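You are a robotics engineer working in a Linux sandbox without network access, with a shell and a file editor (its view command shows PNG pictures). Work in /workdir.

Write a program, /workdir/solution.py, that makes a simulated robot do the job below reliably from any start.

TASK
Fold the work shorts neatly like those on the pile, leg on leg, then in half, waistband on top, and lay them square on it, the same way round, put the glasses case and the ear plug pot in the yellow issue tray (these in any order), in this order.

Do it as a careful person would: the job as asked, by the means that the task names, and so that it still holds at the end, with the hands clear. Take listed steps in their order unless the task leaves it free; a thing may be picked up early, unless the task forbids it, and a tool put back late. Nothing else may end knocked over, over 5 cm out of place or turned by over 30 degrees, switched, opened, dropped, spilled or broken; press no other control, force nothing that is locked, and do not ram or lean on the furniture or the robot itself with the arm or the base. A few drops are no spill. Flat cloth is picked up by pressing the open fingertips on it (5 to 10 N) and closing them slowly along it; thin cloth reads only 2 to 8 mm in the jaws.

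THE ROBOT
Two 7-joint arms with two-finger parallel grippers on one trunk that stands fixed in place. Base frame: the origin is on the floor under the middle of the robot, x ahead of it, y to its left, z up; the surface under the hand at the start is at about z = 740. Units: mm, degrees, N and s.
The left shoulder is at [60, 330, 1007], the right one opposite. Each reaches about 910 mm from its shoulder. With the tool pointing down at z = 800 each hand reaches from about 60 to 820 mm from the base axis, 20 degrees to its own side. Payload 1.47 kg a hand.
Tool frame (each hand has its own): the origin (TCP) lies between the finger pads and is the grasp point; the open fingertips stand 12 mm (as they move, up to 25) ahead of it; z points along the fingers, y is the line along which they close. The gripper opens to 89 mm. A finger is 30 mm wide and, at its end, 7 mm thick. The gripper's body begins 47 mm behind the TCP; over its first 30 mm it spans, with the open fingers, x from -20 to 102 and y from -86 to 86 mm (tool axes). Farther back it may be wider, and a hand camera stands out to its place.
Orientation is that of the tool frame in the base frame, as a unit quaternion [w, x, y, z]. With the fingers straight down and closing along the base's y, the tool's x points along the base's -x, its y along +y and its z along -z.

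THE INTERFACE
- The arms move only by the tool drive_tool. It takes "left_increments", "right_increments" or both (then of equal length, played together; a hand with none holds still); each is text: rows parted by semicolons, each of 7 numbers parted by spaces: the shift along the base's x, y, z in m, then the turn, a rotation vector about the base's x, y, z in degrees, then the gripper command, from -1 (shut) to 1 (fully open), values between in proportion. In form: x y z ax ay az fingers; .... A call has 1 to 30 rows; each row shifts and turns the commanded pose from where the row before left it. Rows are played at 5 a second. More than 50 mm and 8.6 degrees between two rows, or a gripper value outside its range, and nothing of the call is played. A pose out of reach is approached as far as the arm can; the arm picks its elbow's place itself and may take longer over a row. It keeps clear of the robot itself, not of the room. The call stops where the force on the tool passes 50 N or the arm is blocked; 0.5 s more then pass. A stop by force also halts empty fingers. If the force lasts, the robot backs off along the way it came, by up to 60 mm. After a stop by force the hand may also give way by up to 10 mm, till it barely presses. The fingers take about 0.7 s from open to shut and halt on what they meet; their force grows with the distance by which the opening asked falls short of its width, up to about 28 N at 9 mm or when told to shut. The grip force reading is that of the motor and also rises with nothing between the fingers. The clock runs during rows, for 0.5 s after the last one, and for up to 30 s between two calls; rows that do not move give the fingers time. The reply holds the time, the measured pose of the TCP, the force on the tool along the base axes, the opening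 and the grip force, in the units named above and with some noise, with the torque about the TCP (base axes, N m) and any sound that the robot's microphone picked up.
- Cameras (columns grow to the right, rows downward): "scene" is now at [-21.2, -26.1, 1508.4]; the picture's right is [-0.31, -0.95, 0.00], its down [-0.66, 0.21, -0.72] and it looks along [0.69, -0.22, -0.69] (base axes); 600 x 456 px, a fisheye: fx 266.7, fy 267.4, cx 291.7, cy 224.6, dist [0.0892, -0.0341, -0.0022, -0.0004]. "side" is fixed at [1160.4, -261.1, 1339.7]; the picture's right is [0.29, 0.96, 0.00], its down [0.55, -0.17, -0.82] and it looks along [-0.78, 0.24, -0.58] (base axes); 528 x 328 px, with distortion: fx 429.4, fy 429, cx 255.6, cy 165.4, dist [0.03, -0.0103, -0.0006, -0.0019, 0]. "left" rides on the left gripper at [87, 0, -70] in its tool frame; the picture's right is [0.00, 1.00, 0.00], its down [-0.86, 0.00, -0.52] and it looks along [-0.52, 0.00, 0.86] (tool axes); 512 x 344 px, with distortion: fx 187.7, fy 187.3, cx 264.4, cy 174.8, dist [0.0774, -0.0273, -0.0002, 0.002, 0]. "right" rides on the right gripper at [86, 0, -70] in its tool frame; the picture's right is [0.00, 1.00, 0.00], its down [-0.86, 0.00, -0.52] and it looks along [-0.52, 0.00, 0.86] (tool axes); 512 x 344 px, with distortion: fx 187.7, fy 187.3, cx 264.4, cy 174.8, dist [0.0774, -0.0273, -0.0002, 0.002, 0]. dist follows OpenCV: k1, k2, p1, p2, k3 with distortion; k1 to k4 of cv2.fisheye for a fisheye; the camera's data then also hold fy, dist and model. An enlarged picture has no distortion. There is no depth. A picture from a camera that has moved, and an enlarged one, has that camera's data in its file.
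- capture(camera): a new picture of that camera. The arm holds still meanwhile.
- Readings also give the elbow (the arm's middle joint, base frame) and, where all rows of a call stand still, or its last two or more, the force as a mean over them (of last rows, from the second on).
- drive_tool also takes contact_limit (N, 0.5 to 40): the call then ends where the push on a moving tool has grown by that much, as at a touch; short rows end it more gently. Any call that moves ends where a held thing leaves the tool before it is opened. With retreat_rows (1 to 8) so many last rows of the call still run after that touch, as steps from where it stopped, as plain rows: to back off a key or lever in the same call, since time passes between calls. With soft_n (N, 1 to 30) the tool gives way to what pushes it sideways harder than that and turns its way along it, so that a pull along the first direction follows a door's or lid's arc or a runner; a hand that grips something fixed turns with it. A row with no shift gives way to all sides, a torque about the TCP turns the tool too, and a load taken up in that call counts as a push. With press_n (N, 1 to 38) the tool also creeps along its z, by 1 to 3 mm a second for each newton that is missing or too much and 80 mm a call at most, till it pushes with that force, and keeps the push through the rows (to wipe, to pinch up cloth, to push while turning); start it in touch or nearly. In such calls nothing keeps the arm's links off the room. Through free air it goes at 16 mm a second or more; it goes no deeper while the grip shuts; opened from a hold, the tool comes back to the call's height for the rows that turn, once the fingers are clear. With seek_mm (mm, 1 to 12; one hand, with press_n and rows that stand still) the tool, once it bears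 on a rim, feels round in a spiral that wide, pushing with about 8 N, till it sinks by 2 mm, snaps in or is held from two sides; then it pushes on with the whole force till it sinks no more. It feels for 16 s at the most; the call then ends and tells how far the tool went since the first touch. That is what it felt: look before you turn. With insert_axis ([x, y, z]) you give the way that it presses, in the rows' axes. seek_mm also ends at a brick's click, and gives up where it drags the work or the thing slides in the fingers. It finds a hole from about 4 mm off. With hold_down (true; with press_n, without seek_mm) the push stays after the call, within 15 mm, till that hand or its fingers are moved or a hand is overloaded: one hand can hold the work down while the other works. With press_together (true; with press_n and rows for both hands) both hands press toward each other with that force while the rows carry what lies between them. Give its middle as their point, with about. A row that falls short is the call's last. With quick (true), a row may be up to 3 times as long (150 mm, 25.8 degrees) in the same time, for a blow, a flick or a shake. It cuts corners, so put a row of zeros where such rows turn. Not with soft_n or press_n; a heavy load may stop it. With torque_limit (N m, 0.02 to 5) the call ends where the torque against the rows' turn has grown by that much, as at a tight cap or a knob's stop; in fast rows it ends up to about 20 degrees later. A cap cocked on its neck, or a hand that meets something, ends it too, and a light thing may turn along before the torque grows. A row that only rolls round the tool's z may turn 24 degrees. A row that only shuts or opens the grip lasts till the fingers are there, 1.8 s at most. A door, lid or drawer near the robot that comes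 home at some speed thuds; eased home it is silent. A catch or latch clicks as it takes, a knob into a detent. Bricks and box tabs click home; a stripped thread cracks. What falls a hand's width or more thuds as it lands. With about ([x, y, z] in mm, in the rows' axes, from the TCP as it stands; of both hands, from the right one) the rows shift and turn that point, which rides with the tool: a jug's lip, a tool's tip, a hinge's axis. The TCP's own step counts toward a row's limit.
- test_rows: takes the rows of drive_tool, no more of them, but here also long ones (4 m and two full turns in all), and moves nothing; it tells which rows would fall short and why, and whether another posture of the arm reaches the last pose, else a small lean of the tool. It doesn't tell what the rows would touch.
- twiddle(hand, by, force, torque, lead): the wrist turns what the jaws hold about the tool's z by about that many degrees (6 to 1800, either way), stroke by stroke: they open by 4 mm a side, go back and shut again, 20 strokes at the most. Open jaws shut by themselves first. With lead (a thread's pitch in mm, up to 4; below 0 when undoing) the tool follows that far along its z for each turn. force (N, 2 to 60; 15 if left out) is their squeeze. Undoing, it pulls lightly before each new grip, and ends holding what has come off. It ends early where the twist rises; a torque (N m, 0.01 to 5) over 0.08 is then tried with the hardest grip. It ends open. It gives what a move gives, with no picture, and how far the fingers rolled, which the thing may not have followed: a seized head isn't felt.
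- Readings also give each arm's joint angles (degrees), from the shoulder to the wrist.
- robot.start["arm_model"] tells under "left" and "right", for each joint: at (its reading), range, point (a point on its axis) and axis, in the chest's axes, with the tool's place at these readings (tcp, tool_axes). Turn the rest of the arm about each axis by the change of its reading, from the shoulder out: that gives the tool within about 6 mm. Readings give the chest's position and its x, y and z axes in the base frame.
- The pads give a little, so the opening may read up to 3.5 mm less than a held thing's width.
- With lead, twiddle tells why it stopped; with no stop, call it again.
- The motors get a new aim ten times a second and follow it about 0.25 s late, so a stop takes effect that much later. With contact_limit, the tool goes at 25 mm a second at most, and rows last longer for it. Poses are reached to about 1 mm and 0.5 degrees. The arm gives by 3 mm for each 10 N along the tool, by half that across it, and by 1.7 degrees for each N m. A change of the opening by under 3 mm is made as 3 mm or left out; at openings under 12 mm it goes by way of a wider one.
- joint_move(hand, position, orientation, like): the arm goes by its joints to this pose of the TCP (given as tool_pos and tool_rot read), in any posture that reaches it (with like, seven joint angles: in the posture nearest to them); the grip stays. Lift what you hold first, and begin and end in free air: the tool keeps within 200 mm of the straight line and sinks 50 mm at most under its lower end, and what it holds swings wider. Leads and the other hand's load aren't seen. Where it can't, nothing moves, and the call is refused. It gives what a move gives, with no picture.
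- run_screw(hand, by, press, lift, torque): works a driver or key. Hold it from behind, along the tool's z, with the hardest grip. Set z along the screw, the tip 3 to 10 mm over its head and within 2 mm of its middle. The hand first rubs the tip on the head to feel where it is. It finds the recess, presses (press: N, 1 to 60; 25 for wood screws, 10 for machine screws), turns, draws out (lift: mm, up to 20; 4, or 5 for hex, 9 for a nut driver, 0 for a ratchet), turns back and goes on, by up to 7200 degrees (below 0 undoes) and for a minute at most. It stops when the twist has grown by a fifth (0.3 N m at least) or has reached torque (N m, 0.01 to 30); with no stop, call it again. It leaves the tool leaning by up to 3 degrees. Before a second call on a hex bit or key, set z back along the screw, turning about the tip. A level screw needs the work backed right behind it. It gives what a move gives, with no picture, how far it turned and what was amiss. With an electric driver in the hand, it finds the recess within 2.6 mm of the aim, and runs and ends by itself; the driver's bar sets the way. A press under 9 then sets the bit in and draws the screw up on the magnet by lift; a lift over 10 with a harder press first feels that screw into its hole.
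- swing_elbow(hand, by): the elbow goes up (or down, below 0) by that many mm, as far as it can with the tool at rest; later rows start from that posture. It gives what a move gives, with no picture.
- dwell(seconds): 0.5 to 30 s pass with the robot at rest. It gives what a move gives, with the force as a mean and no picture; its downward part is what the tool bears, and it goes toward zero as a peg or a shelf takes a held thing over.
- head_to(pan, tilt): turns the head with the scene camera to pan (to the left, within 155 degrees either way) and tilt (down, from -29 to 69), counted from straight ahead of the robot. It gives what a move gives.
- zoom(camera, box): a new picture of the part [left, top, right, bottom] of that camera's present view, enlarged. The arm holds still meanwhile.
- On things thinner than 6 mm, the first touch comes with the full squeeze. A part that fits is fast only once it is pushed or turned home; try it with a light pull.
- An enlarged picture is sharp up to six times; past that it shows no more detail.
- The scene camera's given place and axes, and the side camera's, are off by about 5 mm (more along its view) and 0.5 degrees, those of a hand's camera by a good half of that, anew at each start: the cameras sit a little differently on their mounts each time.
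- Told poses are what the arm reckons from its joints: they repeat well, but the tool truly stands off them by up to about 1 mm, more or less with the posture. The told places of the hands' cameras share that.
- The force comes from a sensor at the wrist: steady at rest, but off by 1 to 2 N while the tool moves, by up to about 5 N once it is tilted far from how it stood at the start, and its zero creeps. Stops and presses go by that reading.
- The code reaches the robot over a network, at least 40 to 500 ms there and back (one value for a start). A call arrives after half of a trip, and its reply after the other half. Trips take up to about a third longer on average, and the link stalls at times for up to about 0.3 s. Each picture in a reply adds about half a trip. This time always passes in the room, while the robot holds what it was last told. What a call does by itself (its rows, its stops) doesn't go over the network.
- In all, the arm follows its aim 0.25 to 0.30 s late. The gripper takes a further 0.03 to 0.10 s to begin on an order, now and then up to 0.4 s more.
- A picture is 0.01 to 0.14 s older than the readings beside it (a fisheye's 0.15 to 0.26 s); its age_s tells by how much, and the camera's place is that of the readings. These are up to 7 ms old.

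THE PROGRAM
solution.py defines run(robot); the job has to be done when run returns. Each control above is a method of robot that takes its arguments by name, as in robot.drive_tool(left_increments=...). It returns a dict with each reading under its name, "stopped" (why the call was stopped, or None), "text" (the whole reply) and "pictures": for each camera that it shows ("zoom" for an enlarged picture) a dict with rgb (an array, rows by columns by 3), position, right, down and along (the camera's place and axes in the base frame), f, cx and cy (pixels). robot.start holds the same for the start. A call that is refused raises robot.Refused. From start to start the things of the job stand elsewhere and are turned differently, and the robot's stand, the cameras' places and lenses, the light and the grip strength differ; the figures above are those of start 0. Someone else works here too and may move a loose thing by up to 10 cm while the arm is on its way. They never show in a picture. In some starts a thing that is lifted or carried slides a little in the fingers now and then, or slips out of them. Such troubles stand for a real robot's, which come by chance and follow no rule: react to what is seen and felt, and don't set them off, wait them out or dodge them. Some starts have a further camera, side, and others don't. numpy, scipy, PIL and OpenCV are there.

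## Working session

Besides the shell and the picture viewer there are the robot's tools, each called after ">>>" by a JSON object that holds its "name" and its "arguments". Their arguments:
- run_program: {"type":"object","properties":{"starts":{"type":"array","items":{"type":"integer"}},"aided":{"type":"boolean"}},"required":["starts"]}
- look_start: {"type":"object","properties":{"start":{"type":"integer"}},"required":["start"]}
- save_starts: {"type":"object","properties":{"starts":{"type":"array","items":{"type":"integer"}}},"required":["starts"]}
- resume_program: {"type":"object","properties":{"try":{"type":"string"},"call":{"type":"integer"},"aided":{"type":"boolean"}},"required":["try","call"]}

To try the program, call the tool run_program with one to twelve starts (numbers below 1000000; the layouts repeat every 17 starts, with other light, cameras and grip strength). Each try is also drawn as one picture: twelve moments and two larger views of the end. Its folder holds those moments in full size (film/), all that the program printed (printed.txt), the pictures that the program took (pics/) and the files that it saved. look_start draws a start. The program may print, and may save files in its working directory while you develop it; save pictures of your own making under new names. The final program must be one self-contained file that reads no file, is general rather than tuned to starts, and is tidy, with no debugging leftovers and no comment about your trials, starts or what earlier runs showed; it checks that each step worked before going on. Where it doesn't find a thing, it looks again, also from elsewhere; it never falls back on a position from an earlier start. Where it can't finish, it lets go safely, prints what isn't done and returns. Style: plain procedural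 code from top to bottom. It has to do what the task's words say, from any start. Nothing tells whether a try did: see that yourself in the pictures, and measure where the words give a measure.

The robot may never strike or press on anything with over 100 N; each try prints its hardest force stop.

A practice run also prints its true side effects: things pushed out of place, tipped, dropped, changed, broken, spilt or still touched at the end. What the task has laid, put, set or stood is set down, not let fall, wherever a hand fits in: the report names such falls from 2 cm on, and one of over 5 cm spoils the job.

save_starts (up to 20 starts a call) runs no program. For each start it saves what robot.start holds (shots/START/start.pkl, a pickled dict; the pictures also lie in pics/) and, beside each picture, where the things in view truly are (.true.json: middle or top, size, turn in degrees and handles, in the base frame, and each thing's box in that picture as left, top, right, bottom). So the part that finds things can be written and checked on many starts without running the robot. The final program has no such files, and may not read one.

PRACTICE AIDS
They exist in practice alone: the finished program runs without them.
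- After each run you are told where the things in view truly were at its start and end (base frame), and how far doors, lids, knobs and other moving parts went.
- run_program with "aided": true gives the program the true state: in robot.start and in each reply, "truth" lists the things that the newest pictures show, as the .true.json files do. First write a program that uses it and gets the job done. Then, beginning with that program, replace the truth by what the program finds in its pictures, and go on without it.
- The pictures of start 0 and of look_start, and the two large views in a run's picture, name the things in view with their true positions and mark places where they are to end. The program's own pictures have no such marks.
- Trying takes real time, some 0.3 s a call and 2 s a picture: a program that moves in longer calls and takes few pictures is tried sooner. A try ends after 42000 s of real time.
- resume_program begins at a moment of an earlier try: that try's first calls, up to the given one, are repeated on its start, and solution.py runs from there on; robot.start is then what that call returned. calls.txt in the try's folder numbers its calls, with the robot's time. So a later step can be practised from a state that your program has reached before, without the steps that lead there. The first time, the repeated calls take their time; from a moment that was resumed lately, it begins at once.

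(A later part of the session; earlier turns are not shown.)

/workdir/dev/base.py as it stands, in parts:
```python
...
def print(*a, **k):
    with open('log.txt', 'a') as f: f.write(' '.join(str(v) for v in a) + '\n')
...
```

```bash
cd /workdir
cat > dev/stages.py <<'E'
import re,sys,json,numpy as np
np.set_printoptions(precision=0,suppress=True,linewidth=220)
def ax(a): a=np.radians(a); return np.array([[np.cos(a),np.sin(a)],[-np.sin(a),np.cos(a)]])
def parse(run):
    r,s=run.split('_'); out=[]; T={}; own=None; notes={}
    for l in open(f'/workdir/runs/{r}_start{s}/log.txt'):
        if l.startswith('#'):
            w=l.split(); notes[w[1]]=[float(x) for x in re.findall(r'-?\d+\.?\d*',l)]; continue
        m=re.search(r'own (\[\[.*\]\]) neck (\[.*?\]) c (\[.*?\]) top (\d+)',l)
        if m: out[-1]['own']=own=np.array(json.loads(m.group(1))+[json.loads(m.group(2)),json.loads(m.group(3))],float); out[-1]['top']=int(m.group(4)); continue
        w=l.split()
        if len(w)<3 or not w[0].isdigit(): continue
        for h,p in re.findall(r'\| ([LR]) (\[.*?\])',l): T[h]=np.array(json.loads(p),float)
        out.append(dict(n=int(w[0]),who=w[2],own=own,**T))
    return out,notes
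if __name__=='__main__':
  for run in sys.argv[1:]:
    S,N=parse(run); print('==',run,'piece',N['piece'][2:5],'packet',N['packet'][2:5])
    def show(name,s,o,a):
        P=(s['own'][:,:2]-o[:2])@ax(a).T; print('%-7s'%name,'hem',P[0],P[1],'waist',P[2],P[3],'neck',P[4],'c',P[5],'L',ax(a)@(s['L']-o)[:2],s.get('top',''))
    k=max(i for i,s in enumerate(S) if s['who']=='both/follow')
    j=max(i for i,s in enumerate(S[:k]) if s['who']=='pinch/set_fingers')
    d=S[j]['L']-S[j]['R']; a=np.degrees(np.arctan2(d[1],d[0]))-90
    show('flat',S[j-1],S[j]['R'],a); show('pinch',S[j],S[j]['R'],a); show('hang',S[k-1],S[k-1]['R'],0); show('laid',S[k],S[k]['R'],0)
    t=max(i for i,s in enumerate(S) if s['who']=='tow_onto_pile/follow')
    pc=np.array(N['pile'][1:3]+[0]); pa=N['pile'][3]
    show('towed',S[t],S[t-1]['R'],pa); show('pile',S[-1],pc,pa)
E
python3 dev/stages.py 014_1 014_12 016_1 016_8 016_12 016_13 016_2 016_4; grep -A14 'final' runs/016_start1/log.txt | grep -o 'top [0-9]*' | tr '\n' ' '
```

```text
== 014_1 piece [-4.7, 470.1, 286.6] packet [1.9, 252.8, 286.1]
flat    hem [-230.  -49.] [-228.  -60.] waist [253.  47.] [252.  58.] neck [252. 244.] c [ 13. 114.] L [ -2. 211.] 764
pinch   hem [-198.  -53.] [-192.  -63.] waist [224.  48.] [225.  60.] neck [222. 244.] c [ 12. 112.] L [  0. 209.] 779
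hang    hem [  3. -54.] [-29. -57.] waist [45. 56.] [12. 62.] neck [ 59. 231.] c [  1. 111.] L [  1. 208.] 1024
laid    hem [202. -47.] [162. -58.] waist [225.  51.] [225.  63.] neck [223. 244.] c [ 87. 113.] L [  0. 210.] 789
towed   hem [205. -34.] [189. -23.] waist [224.  54.] [224.  70.] neck [220. 245.] c [ 86. 120.] L [183. 416.] 813
pile    hem [ -29. -272.] [ -45. -260.] waist [ -20. -184.] [ -10. -165.] neck [-17.   5.] c [-150. -117.] L [292. 831.] 
== 014_12 piece [-3.2, 470.6, 277.4] packet [1.8, 251.8, 277.6]
flat    hem [-228.  -54.] [-228.  -56.] waist [256.  41.] [254.  52.] neck [256. 237.] c [ 16. 108.] L [ -3. 206.] 765
pinch   hem [-191.  -53.] [-191.  -55.] waist [224.  42.] [223.  53.] neck [223. 238.] c [ 16. 108.] L [ -0. 204.] 785
hang    hem [ 12. -44.] [-13. -50.] waist [41. 48.] [ 9. 57.] neck [ 61. 225.] c [  3. 109.] L [ -1. 203.] 1027
laid    hem [184. -47.] [171. -52.] waist [225.  45.] [225.  56.] neck [225. 238.] c [ 84. 110.] L [  0. 206.] 794
towed   hem [186. -53.] [181. -50.] waist [226.  30.] [230.  43.] neck [242. 223.] c [ 92. 106.] L [ 29. 545.] 802
pile    hem [ -46. -287.] [ -51. -284.] waist [ -18. -205.] [  -2. -188.] neck [  2. -17.] c [-142. -129.] L [-248.  771.] 
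== 016_1 piece [-4.5, 469.5, 284.4] packet [6.5, 271.1, 294.3]
flat    hem [-201.  -50.] [-198.  -64.] waist [277.  64.] [276.  76.] neck [266. 260.] c [ 34. 120.] L [ -3. 216.] 762
pinch   hem [-171.  -48.] [-164.  -60.] waist [245.  68.] [243.  80.] neck [229. 265.] c [ 30. 120.] L [  0. 214.] 784
hang    hem [-10. -28.] [-32. -53.] waist [50. 69.] [21. 85.] neck [ 53. 257.] c [  6. 124.] L [ -2. 217.] 1028
laid    hem [169. -26.] [137. -52.] waist [247.  74.] [246.  89.] neck [233. 269.] c [ 87. 127.] L [  0. 219.] 796
towed   hem [180. -20.] [158.   4.] waist [247.  73.] [248.  92.] neck [235. 267.] c [ 88. 131.] L [288. 645.] 802
pile    hem [ -68. -266.] [ -89. -242.] waist [   0. -172.] [   1. -153.] neck [-13.  22.] c [-160. -115.] L [293. 840.] 
== 016_8 piece [-4.3, 472.9, 295.3] packet [1.7, 279.0, 298.3]
flat    hem [-202.  -42.] [-192.  -65.] waist [281.  73.] [275.  89.] neck [266. 258.] c [ 35. 127.] L [ -2. 226.] 
pinch   hem [-169.  -43.] [-158.  -65.] waist [250.  67.] [248.  85.] neck [240. 253.] c [ 33. 125.] L [  0. 223.] 780
hang    hem [ -5. -33.] [-28. -54.] waist [30. 69.] [ 1. 86.] neck [ 44. 248.] c [  2. 128.] L [ -1. 227.] 1023
laid    hem [174. -22.] [138. -50.] waist [251.  68.] [250.  88.] neck [246. 254.] c [ 90. 131.] L [  2. 231.] 793
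towed   hem [178. -21.] [163. -30.] waist [252.  61.] [253.  84.] neck [253. 248.] c [ 94. 131.] L [267. 707.] 803
pile    hem [ -60. -283.] [ -74. -293.] waist [  14. -202.] [  16. -179.] neck [ 15. -15.] c [-144. -132.] L [ 14. 759.] 
== 016_12 piece [-2.4, 474.8, 281.0] packet [0.0, 282.0, 287.9]
flat    hem [-209.  -45.] [-195.  -60.] waist [281.  68.] [269.  76.] neck [266. 251.] c [ 34. 121.] L [ -3. 217.] 
pinch   hem [-176.  -46.] [-163.  -61.] waist [251.  63.] [240.  71.] neck [241. 247.] c [ 32. 119.] L [ -0. 216.] 781
hang    hem [  6. -47.] [-24. -59.] waist [47. 59.] [ 8. 68.] neck [ 48. 228.] c [  1. 117.] L [  0. 217.] 1023
laid    hem [163. -41.] [127. -56.] waist [251.  60.] [250.  68.] neck [251. 242.] c [ 88. 118.] L [  0. 216.] 788
towed   hem [172. -48.] [153. -48.] waist [255.  30.] [255.  44.] neck [277. 215.] c [104. 113.] L [-25. 787.] 802
pile    hem [ -62. -297.] [ -80. -297.] waist [  22. -219.] [  22. -205.] neck [ 43. -34.] c [-130. -137.] L [-247.  769.] 
== 016_13 piece [-3.7, 471.2, 283.0] packet [4.4, 268.4, 293.3]
flat    hem [-203.  -56.] [-201.  -61.] waist [275.  65.] [274.  73.] neck [265. 260.] c [ 33. 119.] L [ -3. 216.] 763
pinch   hem [-171.  -51.] [-165.  -57.] waist [244.  70.] [243.  77.] neck [230. 265.] c [ 30. 119.] L [  0. 215.] 785
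hang    hem [ 22. -44.] [-10. -55.] waist [55. 75.] [24. 78.] neck [ 65. 252.] c [  8. 120.] L [ -1. 217.] 1027
laid    hem [169. -44.] [141. -56.] waist [247.  73.] [247.  79.] neck [236. 265.] c [ 88. 121.] L [  2. 217.] 793
towed   hem [176. -35.] [159. -38.] waist [245.  71.] [247.  81.] neck [237. 263.] c [ 87. 124.] L [186. 808.] 800
pile    hem [ -65. -281.] [ -81. -284.] waist [   5. -175.] [   7. -165.] neck [-4. 17.] c [-153. -122.] L [-38. 780.] 
== 016_2 piece [-3.2, 472.5, 291.2] packet [1.4, 278.0, 286.2]
flat    hem [-198.  -47.] [-193.  -56.] waist [281.  72.] [278.  80.] neck [271. 268.] c [ 38. 125.] L [ -1. 220.] 763
pinch   hem [-169.  -45.] [-158.  -55.] waist [251.  69.] [249.  77.] neck [244. 265.] c [ 35. 124.] L [  0. 218.] 781
hang    hem [ 19. -35.] [-18. -42.] waist [56. 70.] [27. 80.] neck [ 59. 252.] c [ 10. 126.] L [ -1. 220.] 1025
laid    hem [177. -23.] [134. -41.] waist [251.  70.] [250.  78.] neck [249. 264.] c [ 90. 128.] L [  2. 223.] 793
towed   hem [178. -27.] [161. -26.] waist [253.  60.] [254.  72.] neck [258. 256.] c [ 95. 127.] L [151. 739.] 803
pile    hem [ -57. -289.] [ -74. -287.] waist [  18. -202.] [  19. -190.] neck [23. -6.] c [-140. -135.] L [-104.  782.] 
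== 016_4 piece [-3.8, 470.1, 288.2] packet [3.7, 270.7, 292.1]
flat    hem [-201.  -58.] [-198.  -65.] waist [277.  69.] [275.  77.] neck [263. 264.] c [ 33. 120.] L [ -1. 214.] 763
pinch   hem [-173.  -55.] [-164.  -63.] waist [246.  71.] [244.  79.] neck [231. 265.] c [ 30. 119.] L [  0. 210.] 781
hang    hem [ 22. -39.] [-14. -59.] waist [64. 78.] [29. 85.] neck [ 56. 260.] c [ 10. 123.] L [ -2. 216.] 1023
laid    hem [176. -37.] [138. -49.] waist [247.  79.] [245.  85.] neck [236. 271.] c [ 88. 126.] L [  3. 219.] 792
towed   hem [179. -40.] [159. -41.] waist [250.  61.] [252.  71.] neck [252. 255.] c [ 97. 122.] L [ 54. 758.] 805
pile    hem [ -58. -293.] [ -78. -295.] waist [  13. -192.] [  14. -182.] neck [15.  1.] c [-141. -132.] L [-156.  763.] 
top 801 top 799 top 798 top 797 
```

View /workdir/runs/016_start13/film.png

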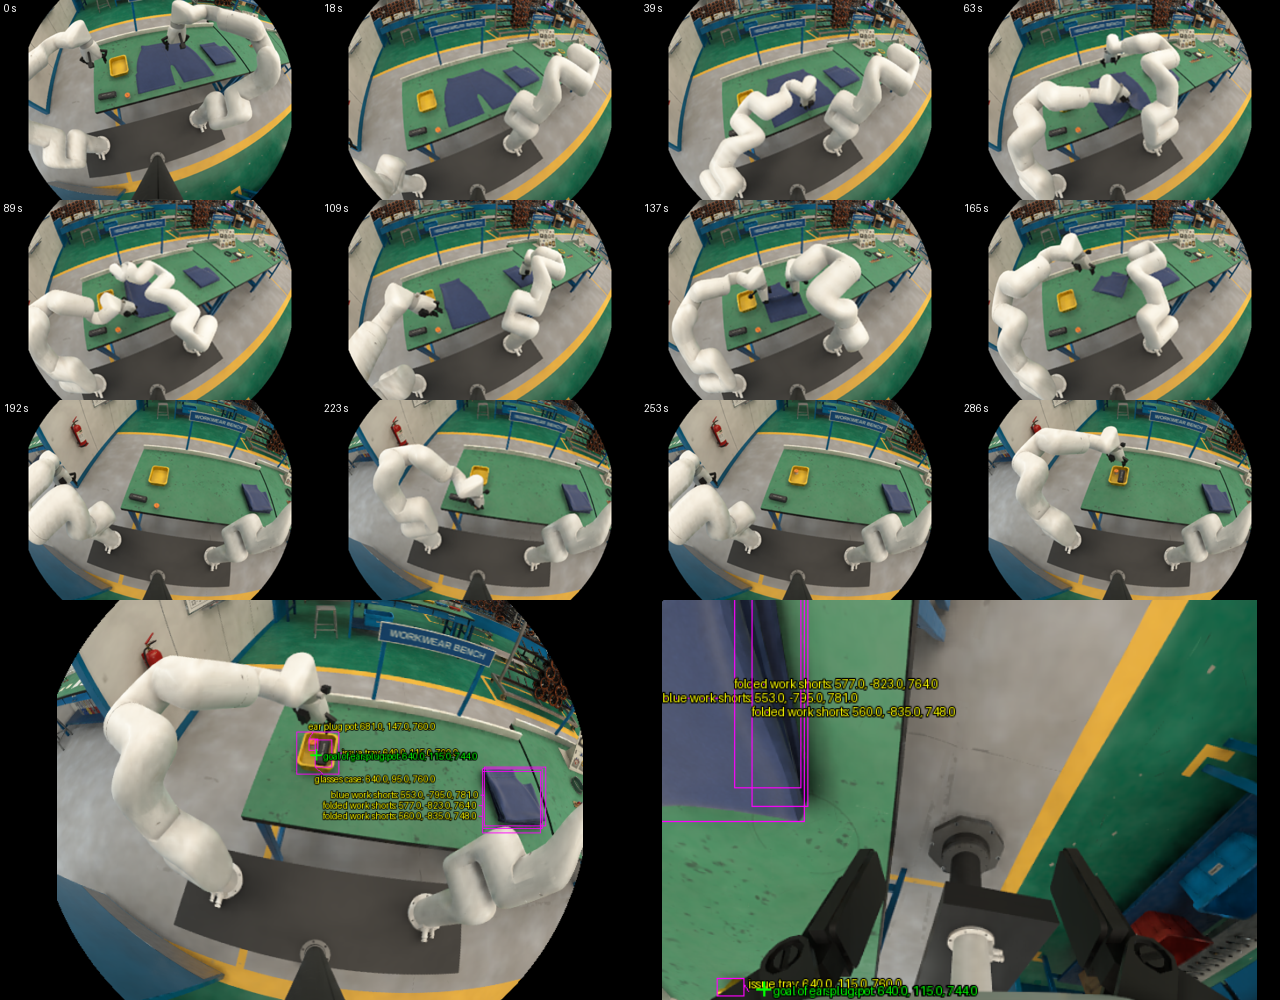

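```bash
cd /workdir && cat build.sh && cat src/1_move.py && cat src/dev.py && cat src/choose.py
```

```text
#!/bin/bash
# build.sh dev|final
cd /workdir
if [ "$1" = final ]; then cat src/1_move.py src/2_see.py src/3_shorts.py src/4_things.py | grep -v '# dev$' > solution.py
else cat src/1_move.py src/2_see.py src/3_shorts.py src/4_things.py src/dev.py src/choose.py > solution.py; fi
python3 -m py_compile solution.py && wc -l solution.py
"""Fold the work shorts, lay them on the pile, then put the ear plug pot and the glasses case in the tray.

Base frame, mm and degrees. A pose is a pair: the TCP's place and a Rotation. A yaw of 180 has the
hand's camera straight ahead of its fingers. A lean is a level vector: where the fingers point, and by how much.
"""
import cv2
import numpy as np
from scipy.interpolate import CubicHermiteSpline
from scipy.spatial.transform import Rotation
from scipy.stats import theilslopes

L, R = "left", "right"
TABLE = 740.0
OPEN = 88.8
TIP = 25.0
SHOULDER = {L: np.array([60.0, 330.0, 1007.0]), R: np.array([60.0, -330.0, 1007.0])}
DOWN = Rotation.from_quat([0, 1, 0, 0])

readings = {}
opening = {L: OPEN, R: OPEN}
camera_shift = {L: np.zeros(3), R: np.zeros(3)}


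class Failed(Exception):
    """A step can't be brought about."""


class Slipped(Failed):
    """What a hand held is gone."""


# ---------------------------------------------------------------- geometry

def way(angle):
    return np.array([np.cos(np.radians(angle)), np.sin(np.radians(angle))])


def heading(vector):
    return np.degrees(np.arctan2(vector[1], vector[0]))


def wrap(angle, period=360):
    return (angle + period / 2) % period - period / 2


def axes(angle):
    """Rows: the directions ahead and to the left in a frame that is turned by that angle."""
    return np.array([way(angle), way(angle + 90)])


def at(point, z):
    return np.array([point[0], point[1], z], float)


def orientation(yaw, lean=(0, 0)):
    tilt = Rotation.from_rotvec(np.radians([lean[1], -lean[0], 0]))
    return tilt * Rotation.from_euler("z", yaw, degrees=True) * DOWN


def within_reach(hand, offset, point, yaw, lean, outward=None, reach=634):
    """The pose with the tool's point offset at point, leaned further outward until the wrist is in reach."""
    if outward is None:
        outward = heading(point - SHOULDER[hand])
    for more in range(90):
        total = np.array(lean, float) + more * way(outward)
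        turn = orientation(yaw, total)
        tcp, z = point - turn.apply(offset), turn.apply([0, 0, 1])
        wrist = tcp - 247 * z - SHOULDER[hand]
        if np.hypot(wrist @ z, np.linalg.norm(np.cross(wrist, z)) - 76) < reach or np.linalg.norm(total) > 60:
            break
    return tcp, turn


def aim(hand, point, yaw, lean=(0, 0), **limits):
    """The pose that has the shut fingertips at point."""
    return within_reach(hand, [0, 0, TIP], np.array(point, float), yaw, lean, **limits)


def view(hand, point, distance, yaw):
    """The pose from which the hand's camera looks down on point, clear of the fingers."""
    offset = np.array([87, 0, -70]) + distance * np.array([-0.284, 0, 0.959])
    return within_reach(hand, offset, np.array(point, float), yaw, -16 * way(yaw), reach=625)


# ---------------------------------------------------------------- moving

def keep(reply):
    readings.update(reply)
    return reply


def pose(hand):
    w, x, y, z = readings[hand + "_tool_rot"]
    return np.array(readings[hand + "_tool_pos"], float), Rotation.from_quat([x, y, z, w])


def tip(hand):
    tcp, turn = pose(hand)
    return tcp + turn.apply([0, 0, TIP])


def gap(hand):
    return readings[hand + "_finger_gap"]


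def shifted(hand, *shift):
    tcp, turn = pose(hand)
    return tcp + shift, turn


def drive(robot, rows, **options):
    """Play each hand's rows of shift (mm), turn (degrees) and opening (mm)."""
    texts = {}
    for hand, table in rows.items():
        table = np.array(table, float) / [1000, 1000, 1000, 1, 1, 1, OPEN / 2] - [0, 0, 0, 0, 0, 0, 1]
        texts[hand + "_increments"] = "; ".join(" ".join("%.5f" % v for v in row) for row in table)
    return keep(robot.drive_tool(**texts, **options))


def rows_through(paths, step):
    """Rows for each hand through its poses, in step with the other, and for each row the pose it is bound for."""
    rows, bound_for = {hand: [] for hand in paths}, []
    last = {hand: pose(hand) for hand in paths}
    for i in range(len(next(iter(paths.values())))):
        moves = {hand: (path[i][0] - last[hand][0], np.degrees((path[i][1] * last[hand][1].inv()).as_rotvec()))
                 for hand, path in paths.items()}
        count = 1 + int(max(max(np.linalg.norm(s) / step, np.linalg.norm(t) / 8) for s, t in moves.values()))
        for hand, (shift, turn) in moves.items():
            rows[hand] += [[*shift / count, *turn / count, opening[hand]]] * count
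            last[hand] = paths[hand][i]
        bound_for += [i] * count
    return rows, bound_for


def follow(robot, paths, step=40, slack=25):
    """Move the hands through their poses. Where an arm is stopped or falls short, it goes on a few times."""
    setbacks = 0
    while setbacks < 4:
        rows, bound_for = rows_through(paths, step)
        ends = {hand: pose(hand)[0] + np.cumsum(np.array(table)[:30, :3], 0) for hand, table in rows.items()}
        reply = drive(robot, {hand: table[:30] for hand, table in rows.items()})
        misses = sum(np.linalg.norm(ends[hand] - pose(hand)[0], axis=1) for hand in paths)
        if misses[-1] < 7 * len(paths):
            if len(bound_for) <= 30:
                return
            done = 29
        else:
            setbacks += 1
            done = int(np.argmin(misses))
        if reply["stopped"] and "left the tool" in reply["stopped"]:
            raise Slipped("what was held slipped out of the fingers")
        first = bound_for[min(done + 1, len(bound_for) - 1)]
        paths = {hand: path[first:] for hand, path in paths.items()}
    if any(np.linalg.norm(path[-1][0] - pose(hand)[0]) > slack for hand, path in paths.items()):
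        raise Failed("an arm doesn't get where it has to go")


def travel(robot, hand, target):
    """Take an empty hand through free air, into the arm's plain elbow-up posture if there is a way to it."""
    tcp, turn = target
    x, y, z, w = turn.as_quat().tolist()
    swing = heading(tcp - SHOULDER[hand]) * (1 if hand == R else -1)
    try:
        keep(robot.joint_move(hand=hand, position=tcp.tolist(), orientation=[w, x, y, z],
                              like=[float(swing), 0, 0, 110, 0, 70, 0]))
    except robot.Refused:
        follow(robot, {hand: [target]}, slack=100)


def touch(robot, hand, depth, force=3):
    """Lower the hand by up to that depth; tell whether it met something."""
    rows, _ = rows_through({hand: [shifted(hand, 0, 0, -depth)]}, 5)
    return bool(drive(robot, rows, contact_limit=force)["stopped"])


def set_fingers(robot, hands, mm, steps=1, **options):
    rows = {hand: [[0] * 6 + [v] for v in np.linspace(opening[hand], mm, steps + 1)[1:]] for hand in hands}
    opening.update({hand: mm for hand in hands})
    drive(robot, rows, **options)


def pinch(robot, spots, mm, force=7, hover=60, to=0):
    """Press the fingertips, mm apart, on the cloth at each hand's (point, yaw) and close them along it."""
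    paths = {}
    for hand, (point, yaw) in spots.items():
        opening[hand] = mm
        outward = yaw + 180 * (way(yaw) @ (point - SHOULDER[hand][:2]) < 0)
        tcp, turn = aim(hand, at(point, TABLE + 5), yaw, outward=outward, reach=640)
        z = turn.apply([0, 0, 1])
        tcp = tcp + 12 * (mm / OPEN) ** 2.5 * z + [0, 0, 16 + 15 * np.linalg.norm(z[:2])]
        above = aim(hand, at(point, TABLE + 25 + hover), yaw, outward=outward, reach=640)
        paths[hand] = [above] * (hover > 0) + [(tcp, turn)] * 2
    follow(robot, paths, slack=8)
    for hand in spots:
        if not touch(robot, hand, 35):
            raise Failed("the fingertips don't meet the bench")
    set_fingers(robot, spots, mm, press_n=force)
    set_fingers(robot, spots, to, int((mm - to) / 8), press_n=force)



# ================================================================ dev wrapper
import traceback
np.set_printoptions(precision=1, suppress=True, linewidth=200)
V = {}
_D = {}
def _f(v):
    if isinstance(v, (tuple, list)): return "(" + " ".join(_f(a) for a in v) + ")"
    if isinstance(v, (float, np.floating)): return "%.1f" % v
    return str(v)
def note(*a):
    with open("log.txt", "a") as f: f.write("# " + " ".join(_f(v) for v in a) + "\n")
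def peek(*cams):
    for c in cams:
        try: _D["robot"].capture(camera=c)
        except _D["robot"].Refused: pass
class Proxy:
    def __init__(s, r): _D.update({a["name"]: a for a in r.start.get("truth") or []}); s.r = r; s.start = r.start; s.Refused = r.Refused; s.n = 0; s.last = ""
    def __getattr__(s, name):
        def call(**kw):
            import sys
            who = [f.name for f in traceback.extract_stack()[-7:-1] if f.name not in ("drive", "<lambda>", "run", "_run", "<module>")]
            try: r = getattr(s.r, name)(**kw)
            except s.Refused as e:
                note("REFUSED", name, e); raise
            s.n += 1
            hs = [h for h in (L, R) if (h + "_increments" in kw or kw.get("hand") == h) and h + "_tool_rot" in r]
            t = "%3d %6.1f %s %s" % (s.n, r.get("t", 0), "/".join(who[-2:]), kw.get("camera", ""))
            for h in hs:
                w, x, y, z = r[h + "_tool_rot"]; Q = Rotation.from_quat([x, y, z, w]); zz = Q.apply([0, 0, 1])
                t += " | %s %s ln%d F%s g%.1f j%s" % (h[0].upper(), np.rint(r[h + "_tool_pos"] + 25 * zz).astype(int).tolist(), np.degrees(np.arccos(np.clip(-zz[2], -1, 1))), np.rint(r[h + "_contact_force"]).astype(int).tolist(), r[h + "_finger_gap"], np.rint(r[h + "_joint angles"]).astype(int).tolist())
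            if r.get("stopped") and "contact_limit" not in kw: t += " STOP " + r["stopped"][:110]
            t = t.replace(", ", ",")
            for a in r.get("truth") or []:
                _D[a["name"]] = a
                if a["name"] == "blue work shorts":
                    o = ("      own %s neck %s c %s top %s" % (a["own_corners"], a["neck"], a["centre"], a["top_z"])).replace(".0", "").replace(", ", ",")
                    if o != s.last: t += "\n" + o; s.last = o
            with open("log.txt", "a") as f: f.write(t + "\n")
            return r
        return call
def press_test(robot, pile, top):
    if not V.get("press"): return
    corner, angle, long, wide = pile
    opening[R] = OPEN
    for v in (-60, -200):
        P = corner + np.array([-long + 20, v]) @ axes(angle)
        follow(robot, {R: [aim(R, at(P, top + 90), 180 + angle), aim(R, at(P, top + 35), 180 + angle)]})
        touch(robot, R, 50, 8)
        follow(robot, {R: [shifted(R, 0, 0, 70)]})
    note("pressed")
    look(robot, R, at(corner - [130, 140], top), 400, 160, lambda p: 1, "")
_run = run
def run(robot):
    _D["robot"] = p = Proxy(robot)
    try: _run(p)
    except Exception:
        note(traceback.format_exc()); raise
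LAYOUTS = {(519, 112): 0, (352, 194): 1, (429, 270): 2, (426, 120): 3, (526, 147): 4, (439, 43): 5, (331, 26): 6, (376, 256): 7, (409, 211): 8, (335, 98): 9, (473, 209): 10, (311, 57): 11, (389, 11): 12, (351, 86): 13, (286, 70): 14, (360, 150): 15, (352, 221): 16}
def layout():
    p = _D["ear plug pot"]["centre"][:2]
    return min(LAYOUTS.items(), key=lambda kv: np.hypot(*(np.array(kv[0]) - p)))[1]
def choose(robot, steps):
    V["press"] = layout() in (1, 6)
    V["nocheck"] = 1
    return steps
```

```bash
cd /workdir && cat src/2_see.py
```

```text
# ---------------------------------------------------------------- seeing

CELL = 2.0
GRID = np.stack(np.meshgrid(np.arange(60, 1150, CELL), np.arange(-1200, 650, CELL), indexing="ij"), -1)


def project(picture, points):
    """Pixel columns and rows of points; those out of view land far outside the picture."""
    d = points - picture["position"]
    x, y, z = d @ picture["right"], d @ picture["down"], d @ picture["along"]
    k = picture.get("dist", [0] * 5)
    if picture.get("model") == "fisheye":
        r = np.hypot(x, y) + 1e-9
        t = np.arctan2(r, z)
        s = t * np.polyval([*k[::-1], 1], t * t) / r
        u, v, seen = x * s, y * s, t < 1.2
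    else:
        x, y = x / np.maximum(z, 1), y / np.maximum(z, 1)
        r2 = x * x + y * y
        s = np.polyval([k[4], k[1], k[0], 1], r2)
        u = x * s + 2 * k[2] * x * y + k[3] * (r2 + 2 * x * x)
        v = y * s + 2 * k[3] * x * y + k[2] * (r2 + 2 * y * y)
        seen = (z > 1) & (r2 < 3)
    u = picture["cx"] + picture["f"] * u
    v = picture["cy"] + picture.get("fy", picture["f"]) * v
    return np.where(seen, u, -99).astype("f"), np.where(seen, v, -99).astype("f")


def disc(mm):
    n = int(mm / CELL) | 1
    return cv2.getStructuringElement(cv2.MORPH_ELLIPSE, (n, n))


def tidy(mask, mm=6):
    mask = cv2.morphologyEx(mask.astype("uint8"), cv2.MORPH_OPEN, disc(mm))
    return cv2.morphologyEx(mask, cv2.MORPH_CLOSE, disc(mm))


def colour_map(picture, z, kind):
    """A mask over GRID: where the picture, laid on the level z, shows that kind of thing."""
    u, v = project(picture, np.dstack([GRID, np.full(GRID.shape[:2], z)]))
    rgb = cv2.remap(np.ascontiguousarray(picture["rgb"]), u, v, cv2.INTER_LINEAR)
    r, g, b = cv2.GaussianBlur(rgb.astype("f"), (0, 0), 0.7).transpose(2, 0, 1) + 1
    if kind == "cloth":
        deep = tidy((b > 1.25 * g) & (r > 0.6 * g), 10)
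        return tidy((b > 1.07 * g) & (cv2.dilate(deep, disc(18)) > 0))
    warm = (b < 0.72 * r) & (r > 0.95 * g) & (r > 60)
    if kind == "tray":
        return tidy(warm & (g - b > 0.62 * (r - b)))
    if kind == "pot":
        return tidy(warm & (g - b < 0.62 * (r - b)))
    green = tidy((r < 0.85 * g) & (b < 0.93 * g) & (g > 40))
    bench = np.zeros_like(green)
    outlines = cv2.findContours(green, cv2.RETR_EXTERNAL, cv2.CHAIN_APPROX_SIMPLE)[0]
    if outlines:
        cv2.fillConvexPoly(bench, cv2.convexHull(max(outlines, key=cv2.contourArea)), 1)
    grey = (r > 0.82 * g) & (b > 0.82 * g) & (b < 1.22 * g) & ~warm
    if "fingertips" in picture:
        columns, rows = picture["fingertips"]
        grey &= (v < rows.min()) | ((u > columns[0]) & (u < columns[1]))
    return tidy(grey & (cv2.erode(bench, disc(14)) > 0), 14)


def patches(picture, z, kind, least):
    """The patches of that kind with at least that area, each as its points, the largest first."""
    count, labels, stats, _ = cv2.connectedComponentsWithStats(colour_map(picture, z, kind), connectivity=4)
    areas = stats[:, cv2.CC_STAT_AREA] * CELL ** 2
    return [GRID[labels == i] for i in sorted(range(1, count), key=lambda i: -areas[i]) if areas[i] >= least]


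def cloth_at(picture, z, near):
    found = [p for p in patches(picture, z, "cloth", 8000) if np.linalg.norm(p - near[:2], axis=1).min() < 100]
    return min(found, key=lambda p: np.linalg.norm(p - near[:2], axis=1).min(), default=None)


def box(points):
    """Middle, length, width and the long side's direction (-90 to 90) of the least rectangle round points."""
    middle, (a, b), angle = cv2.minAreaRect(points.astype("f"))
    return np.array(middle), max(a, b) + CELL, min(a, b) + CELL, wrap(angle + 90 * (b > a), 180)


def edge(along, across, low, high):
    """Slope and offset of the straight line that bounds points on the side of greatest across."""
    stations = np.arange(low, high, 5.0)
    rim = np.array([(s, across[near].max()) for s in stations if (near := abs(along - s) < 2.5).any()])
    if len(rim) < max(3, 0.6 * len(stations)):
        raise Failed("an edge of the cloth is not in view")
    return theilslopes(rim[:, 1], rim[:, 0], method="joint")[:2]


def read_shorts(picture):
    """The middle of the hem, the direction to the waist and the length of the shorts that lie spread out."""
    for points in patches(picture, TABLE + 5, "cloth", 120000):
        mask = np.zeros(GRID.shape[:2], "uint8")
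        mask[tuple(np.rint((points - GRID[0, 0]) / CELL).astype(int).T)] = 1
        gaps = tidy(cv2.morphologyEx(mask, cv2.MORPH_CLOSE, disc(110)) > mask, 14)
        count, labels = cv2.connectedComponents(gaps)
        slits = [GRID[labels == i] for i in range(1, count)]
        slit = min((s for s in slits if box(s)[1] > 80), default=None,
                   key=lambda s: np.linalg.norm(s - points.mean(0), axis=1).min())
        if slit is None:
            continue
        ahead = np.linalg.svd(slit - slit.mean(0), full_matrices=False)[2][0]
        angle = heading(ahead * np.sign(ahead @ (points.mean(0) - slit.mean(0))))
        u, v = axes(angle) @ (points - slit.mean(0)).T
        low, high = np.percentile(u[abs(v) < 120], [0.3, 99.7])
        return slit.mean(0) + low * way(angle), angle, high - low


def read_hem(picture, hem, angle):
    """The middle of the gap between the legs at the hem, and its width a little way up."""
    u, v = axes(angle) @ (GRID[colour_map(picture, TABLE + 4, "cloth") > 0] - hem).T
    near = abs(u) < 100
    start = -np.polyval(edge(abs(v[near]), -u[near], 60, 130), 80)
    band = np.sort(v[(abs(u - start - 40) < 15) & (abs(v) < 150)])
    i = np.argmax(np.diff(band)) if len(band) > 1 else None
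    if i is not None and 20 < band[i + 1] - band[i] < 120:
        return hem + np.array([start, (band[i] + band[i + 1]) / 2]) @ axes(angle), band[i + 1] - band[i]


def read_waist(picture, waist, angle):
    """The middle of the waistband's outer edge, and the direction square to that edge."""
    points = cloth_at(picture, TABLE + 7, waist)
    if points is None:
        return None
    u, v = axes(angle) @ (points - waist).T
    angle -= np.degrees(np.arctan(edge(v, u, -140, 140)[0]))
    u, v = axes(angle) @ (points - waist).T
    end = edge(v, u, -60, 60)[1]
    right, left = np.percentile(v[abs(u - end + 60) < 12], [0.5, 99.5])
    if 300 < left - right < 500 and abs(end) < 70:
        return waist + np.array([end, (left + right) / 2]) @ axes(angle), angle


def read_folded(picture, z, near):
    """Of folded shorts: the corner where waistband and long fold meet, that fold's direction, length and width."""
    points = cloth_at(picture, z, near)
    if points is None:
        return None
    angle = wrap(box(points)[3], 90)
    for _ in range(2):
        u, v = axes(angle) @ points.T
        angle += np.degrees(np.arctan(edge(u, v, max(u.min() + 40, u.max() - 270), u.max() - 25)[0]))
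    u, v = axes(angle) @ points.T
    left = np.polyval(edge(u, v, u.max() - 220, u.max() - 25), u.max() - 120)
    far = np.polyval(edge(v, u, left - 160, left - 20), left - 90)
    return np.array([far, left]) @ axes(angle), angle, far - np.percentile(u, 0.5), left - np.percentile(v, 0.2)


def camera_error(picture, tcp, turn):
    """How far a hand's camera truly sits from its told place (tool axes), by where it shows the open fingertips."""
    x, y = np.meshgrid(np.arange(35, -15, -0.25), np.arange(-70, 70, 0.25), indexing="ij")
    plane = np.dstack([x, y, np.full(x.shape, 12.0)])
    u, v = project(picture, tcp + plane @ turn.as_matrix().T)
    blue = cv2.GaussianBlur(cv2.remap(picture["rgb"][..., 2].astype("f"), u, v, cv2.INTER_LINEAR), (0, 0), 1.5)
    dark = blue < (np.percentile(blue, 3) + np.median(blue)) / 2
    tops, insides = [], []
    for side in (-1, 1):
        finger = dark & (side * y > 25)
        if finger.sum() < 1000:
            return None
        tops.append(np.percentile(x[finger], 99.7))
        insides.append(side * np.percentile(side * y[finger & (x > tops[-1] - 15)], 0.7))
    told = turn.inv().apply(picture["position"] - tcp)
    seen = np.array([np.mean(tops), np.mean(insides), 12])
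    error = [15, 0, 12] - (seen - told) * OPEN / (insides[1] - insides[0]) - told
    return error if np.linalg.norm(error) < 14 else None


def snap(robot, camera):
    picture = dict(keep(robot.capture(camera=camera))["pictures"][camera])
    if camera in camera_shift:
        tcp, turn = pose(camera)
        picture["position"] = picture["position"] + turn.apply(camera_shift[camera])
        picture["fingertips"] = project(picture, tcp + turn.apply([[20, -40, 12], [20, 40, 12]]))
    return picture


def look(robot, hand, point, distance, yaw, reader, what):
    """What reader makes of the hand's picture of point; failing that, of pictures from other places."""
    opening[hand] = OPEN
    for scale, swing in ((1, 0), (1.3, 20), (1.15, -20)):
        follow(robot, {hand: [view(hand, point, scale * distance, yaw + swing)]}, slack=150)
        try:
            found = reader(snap(robot, hand))
        except Failed:
            continue
        if found is not None:
            return found
    raise Failed("can't make out " + what)
```

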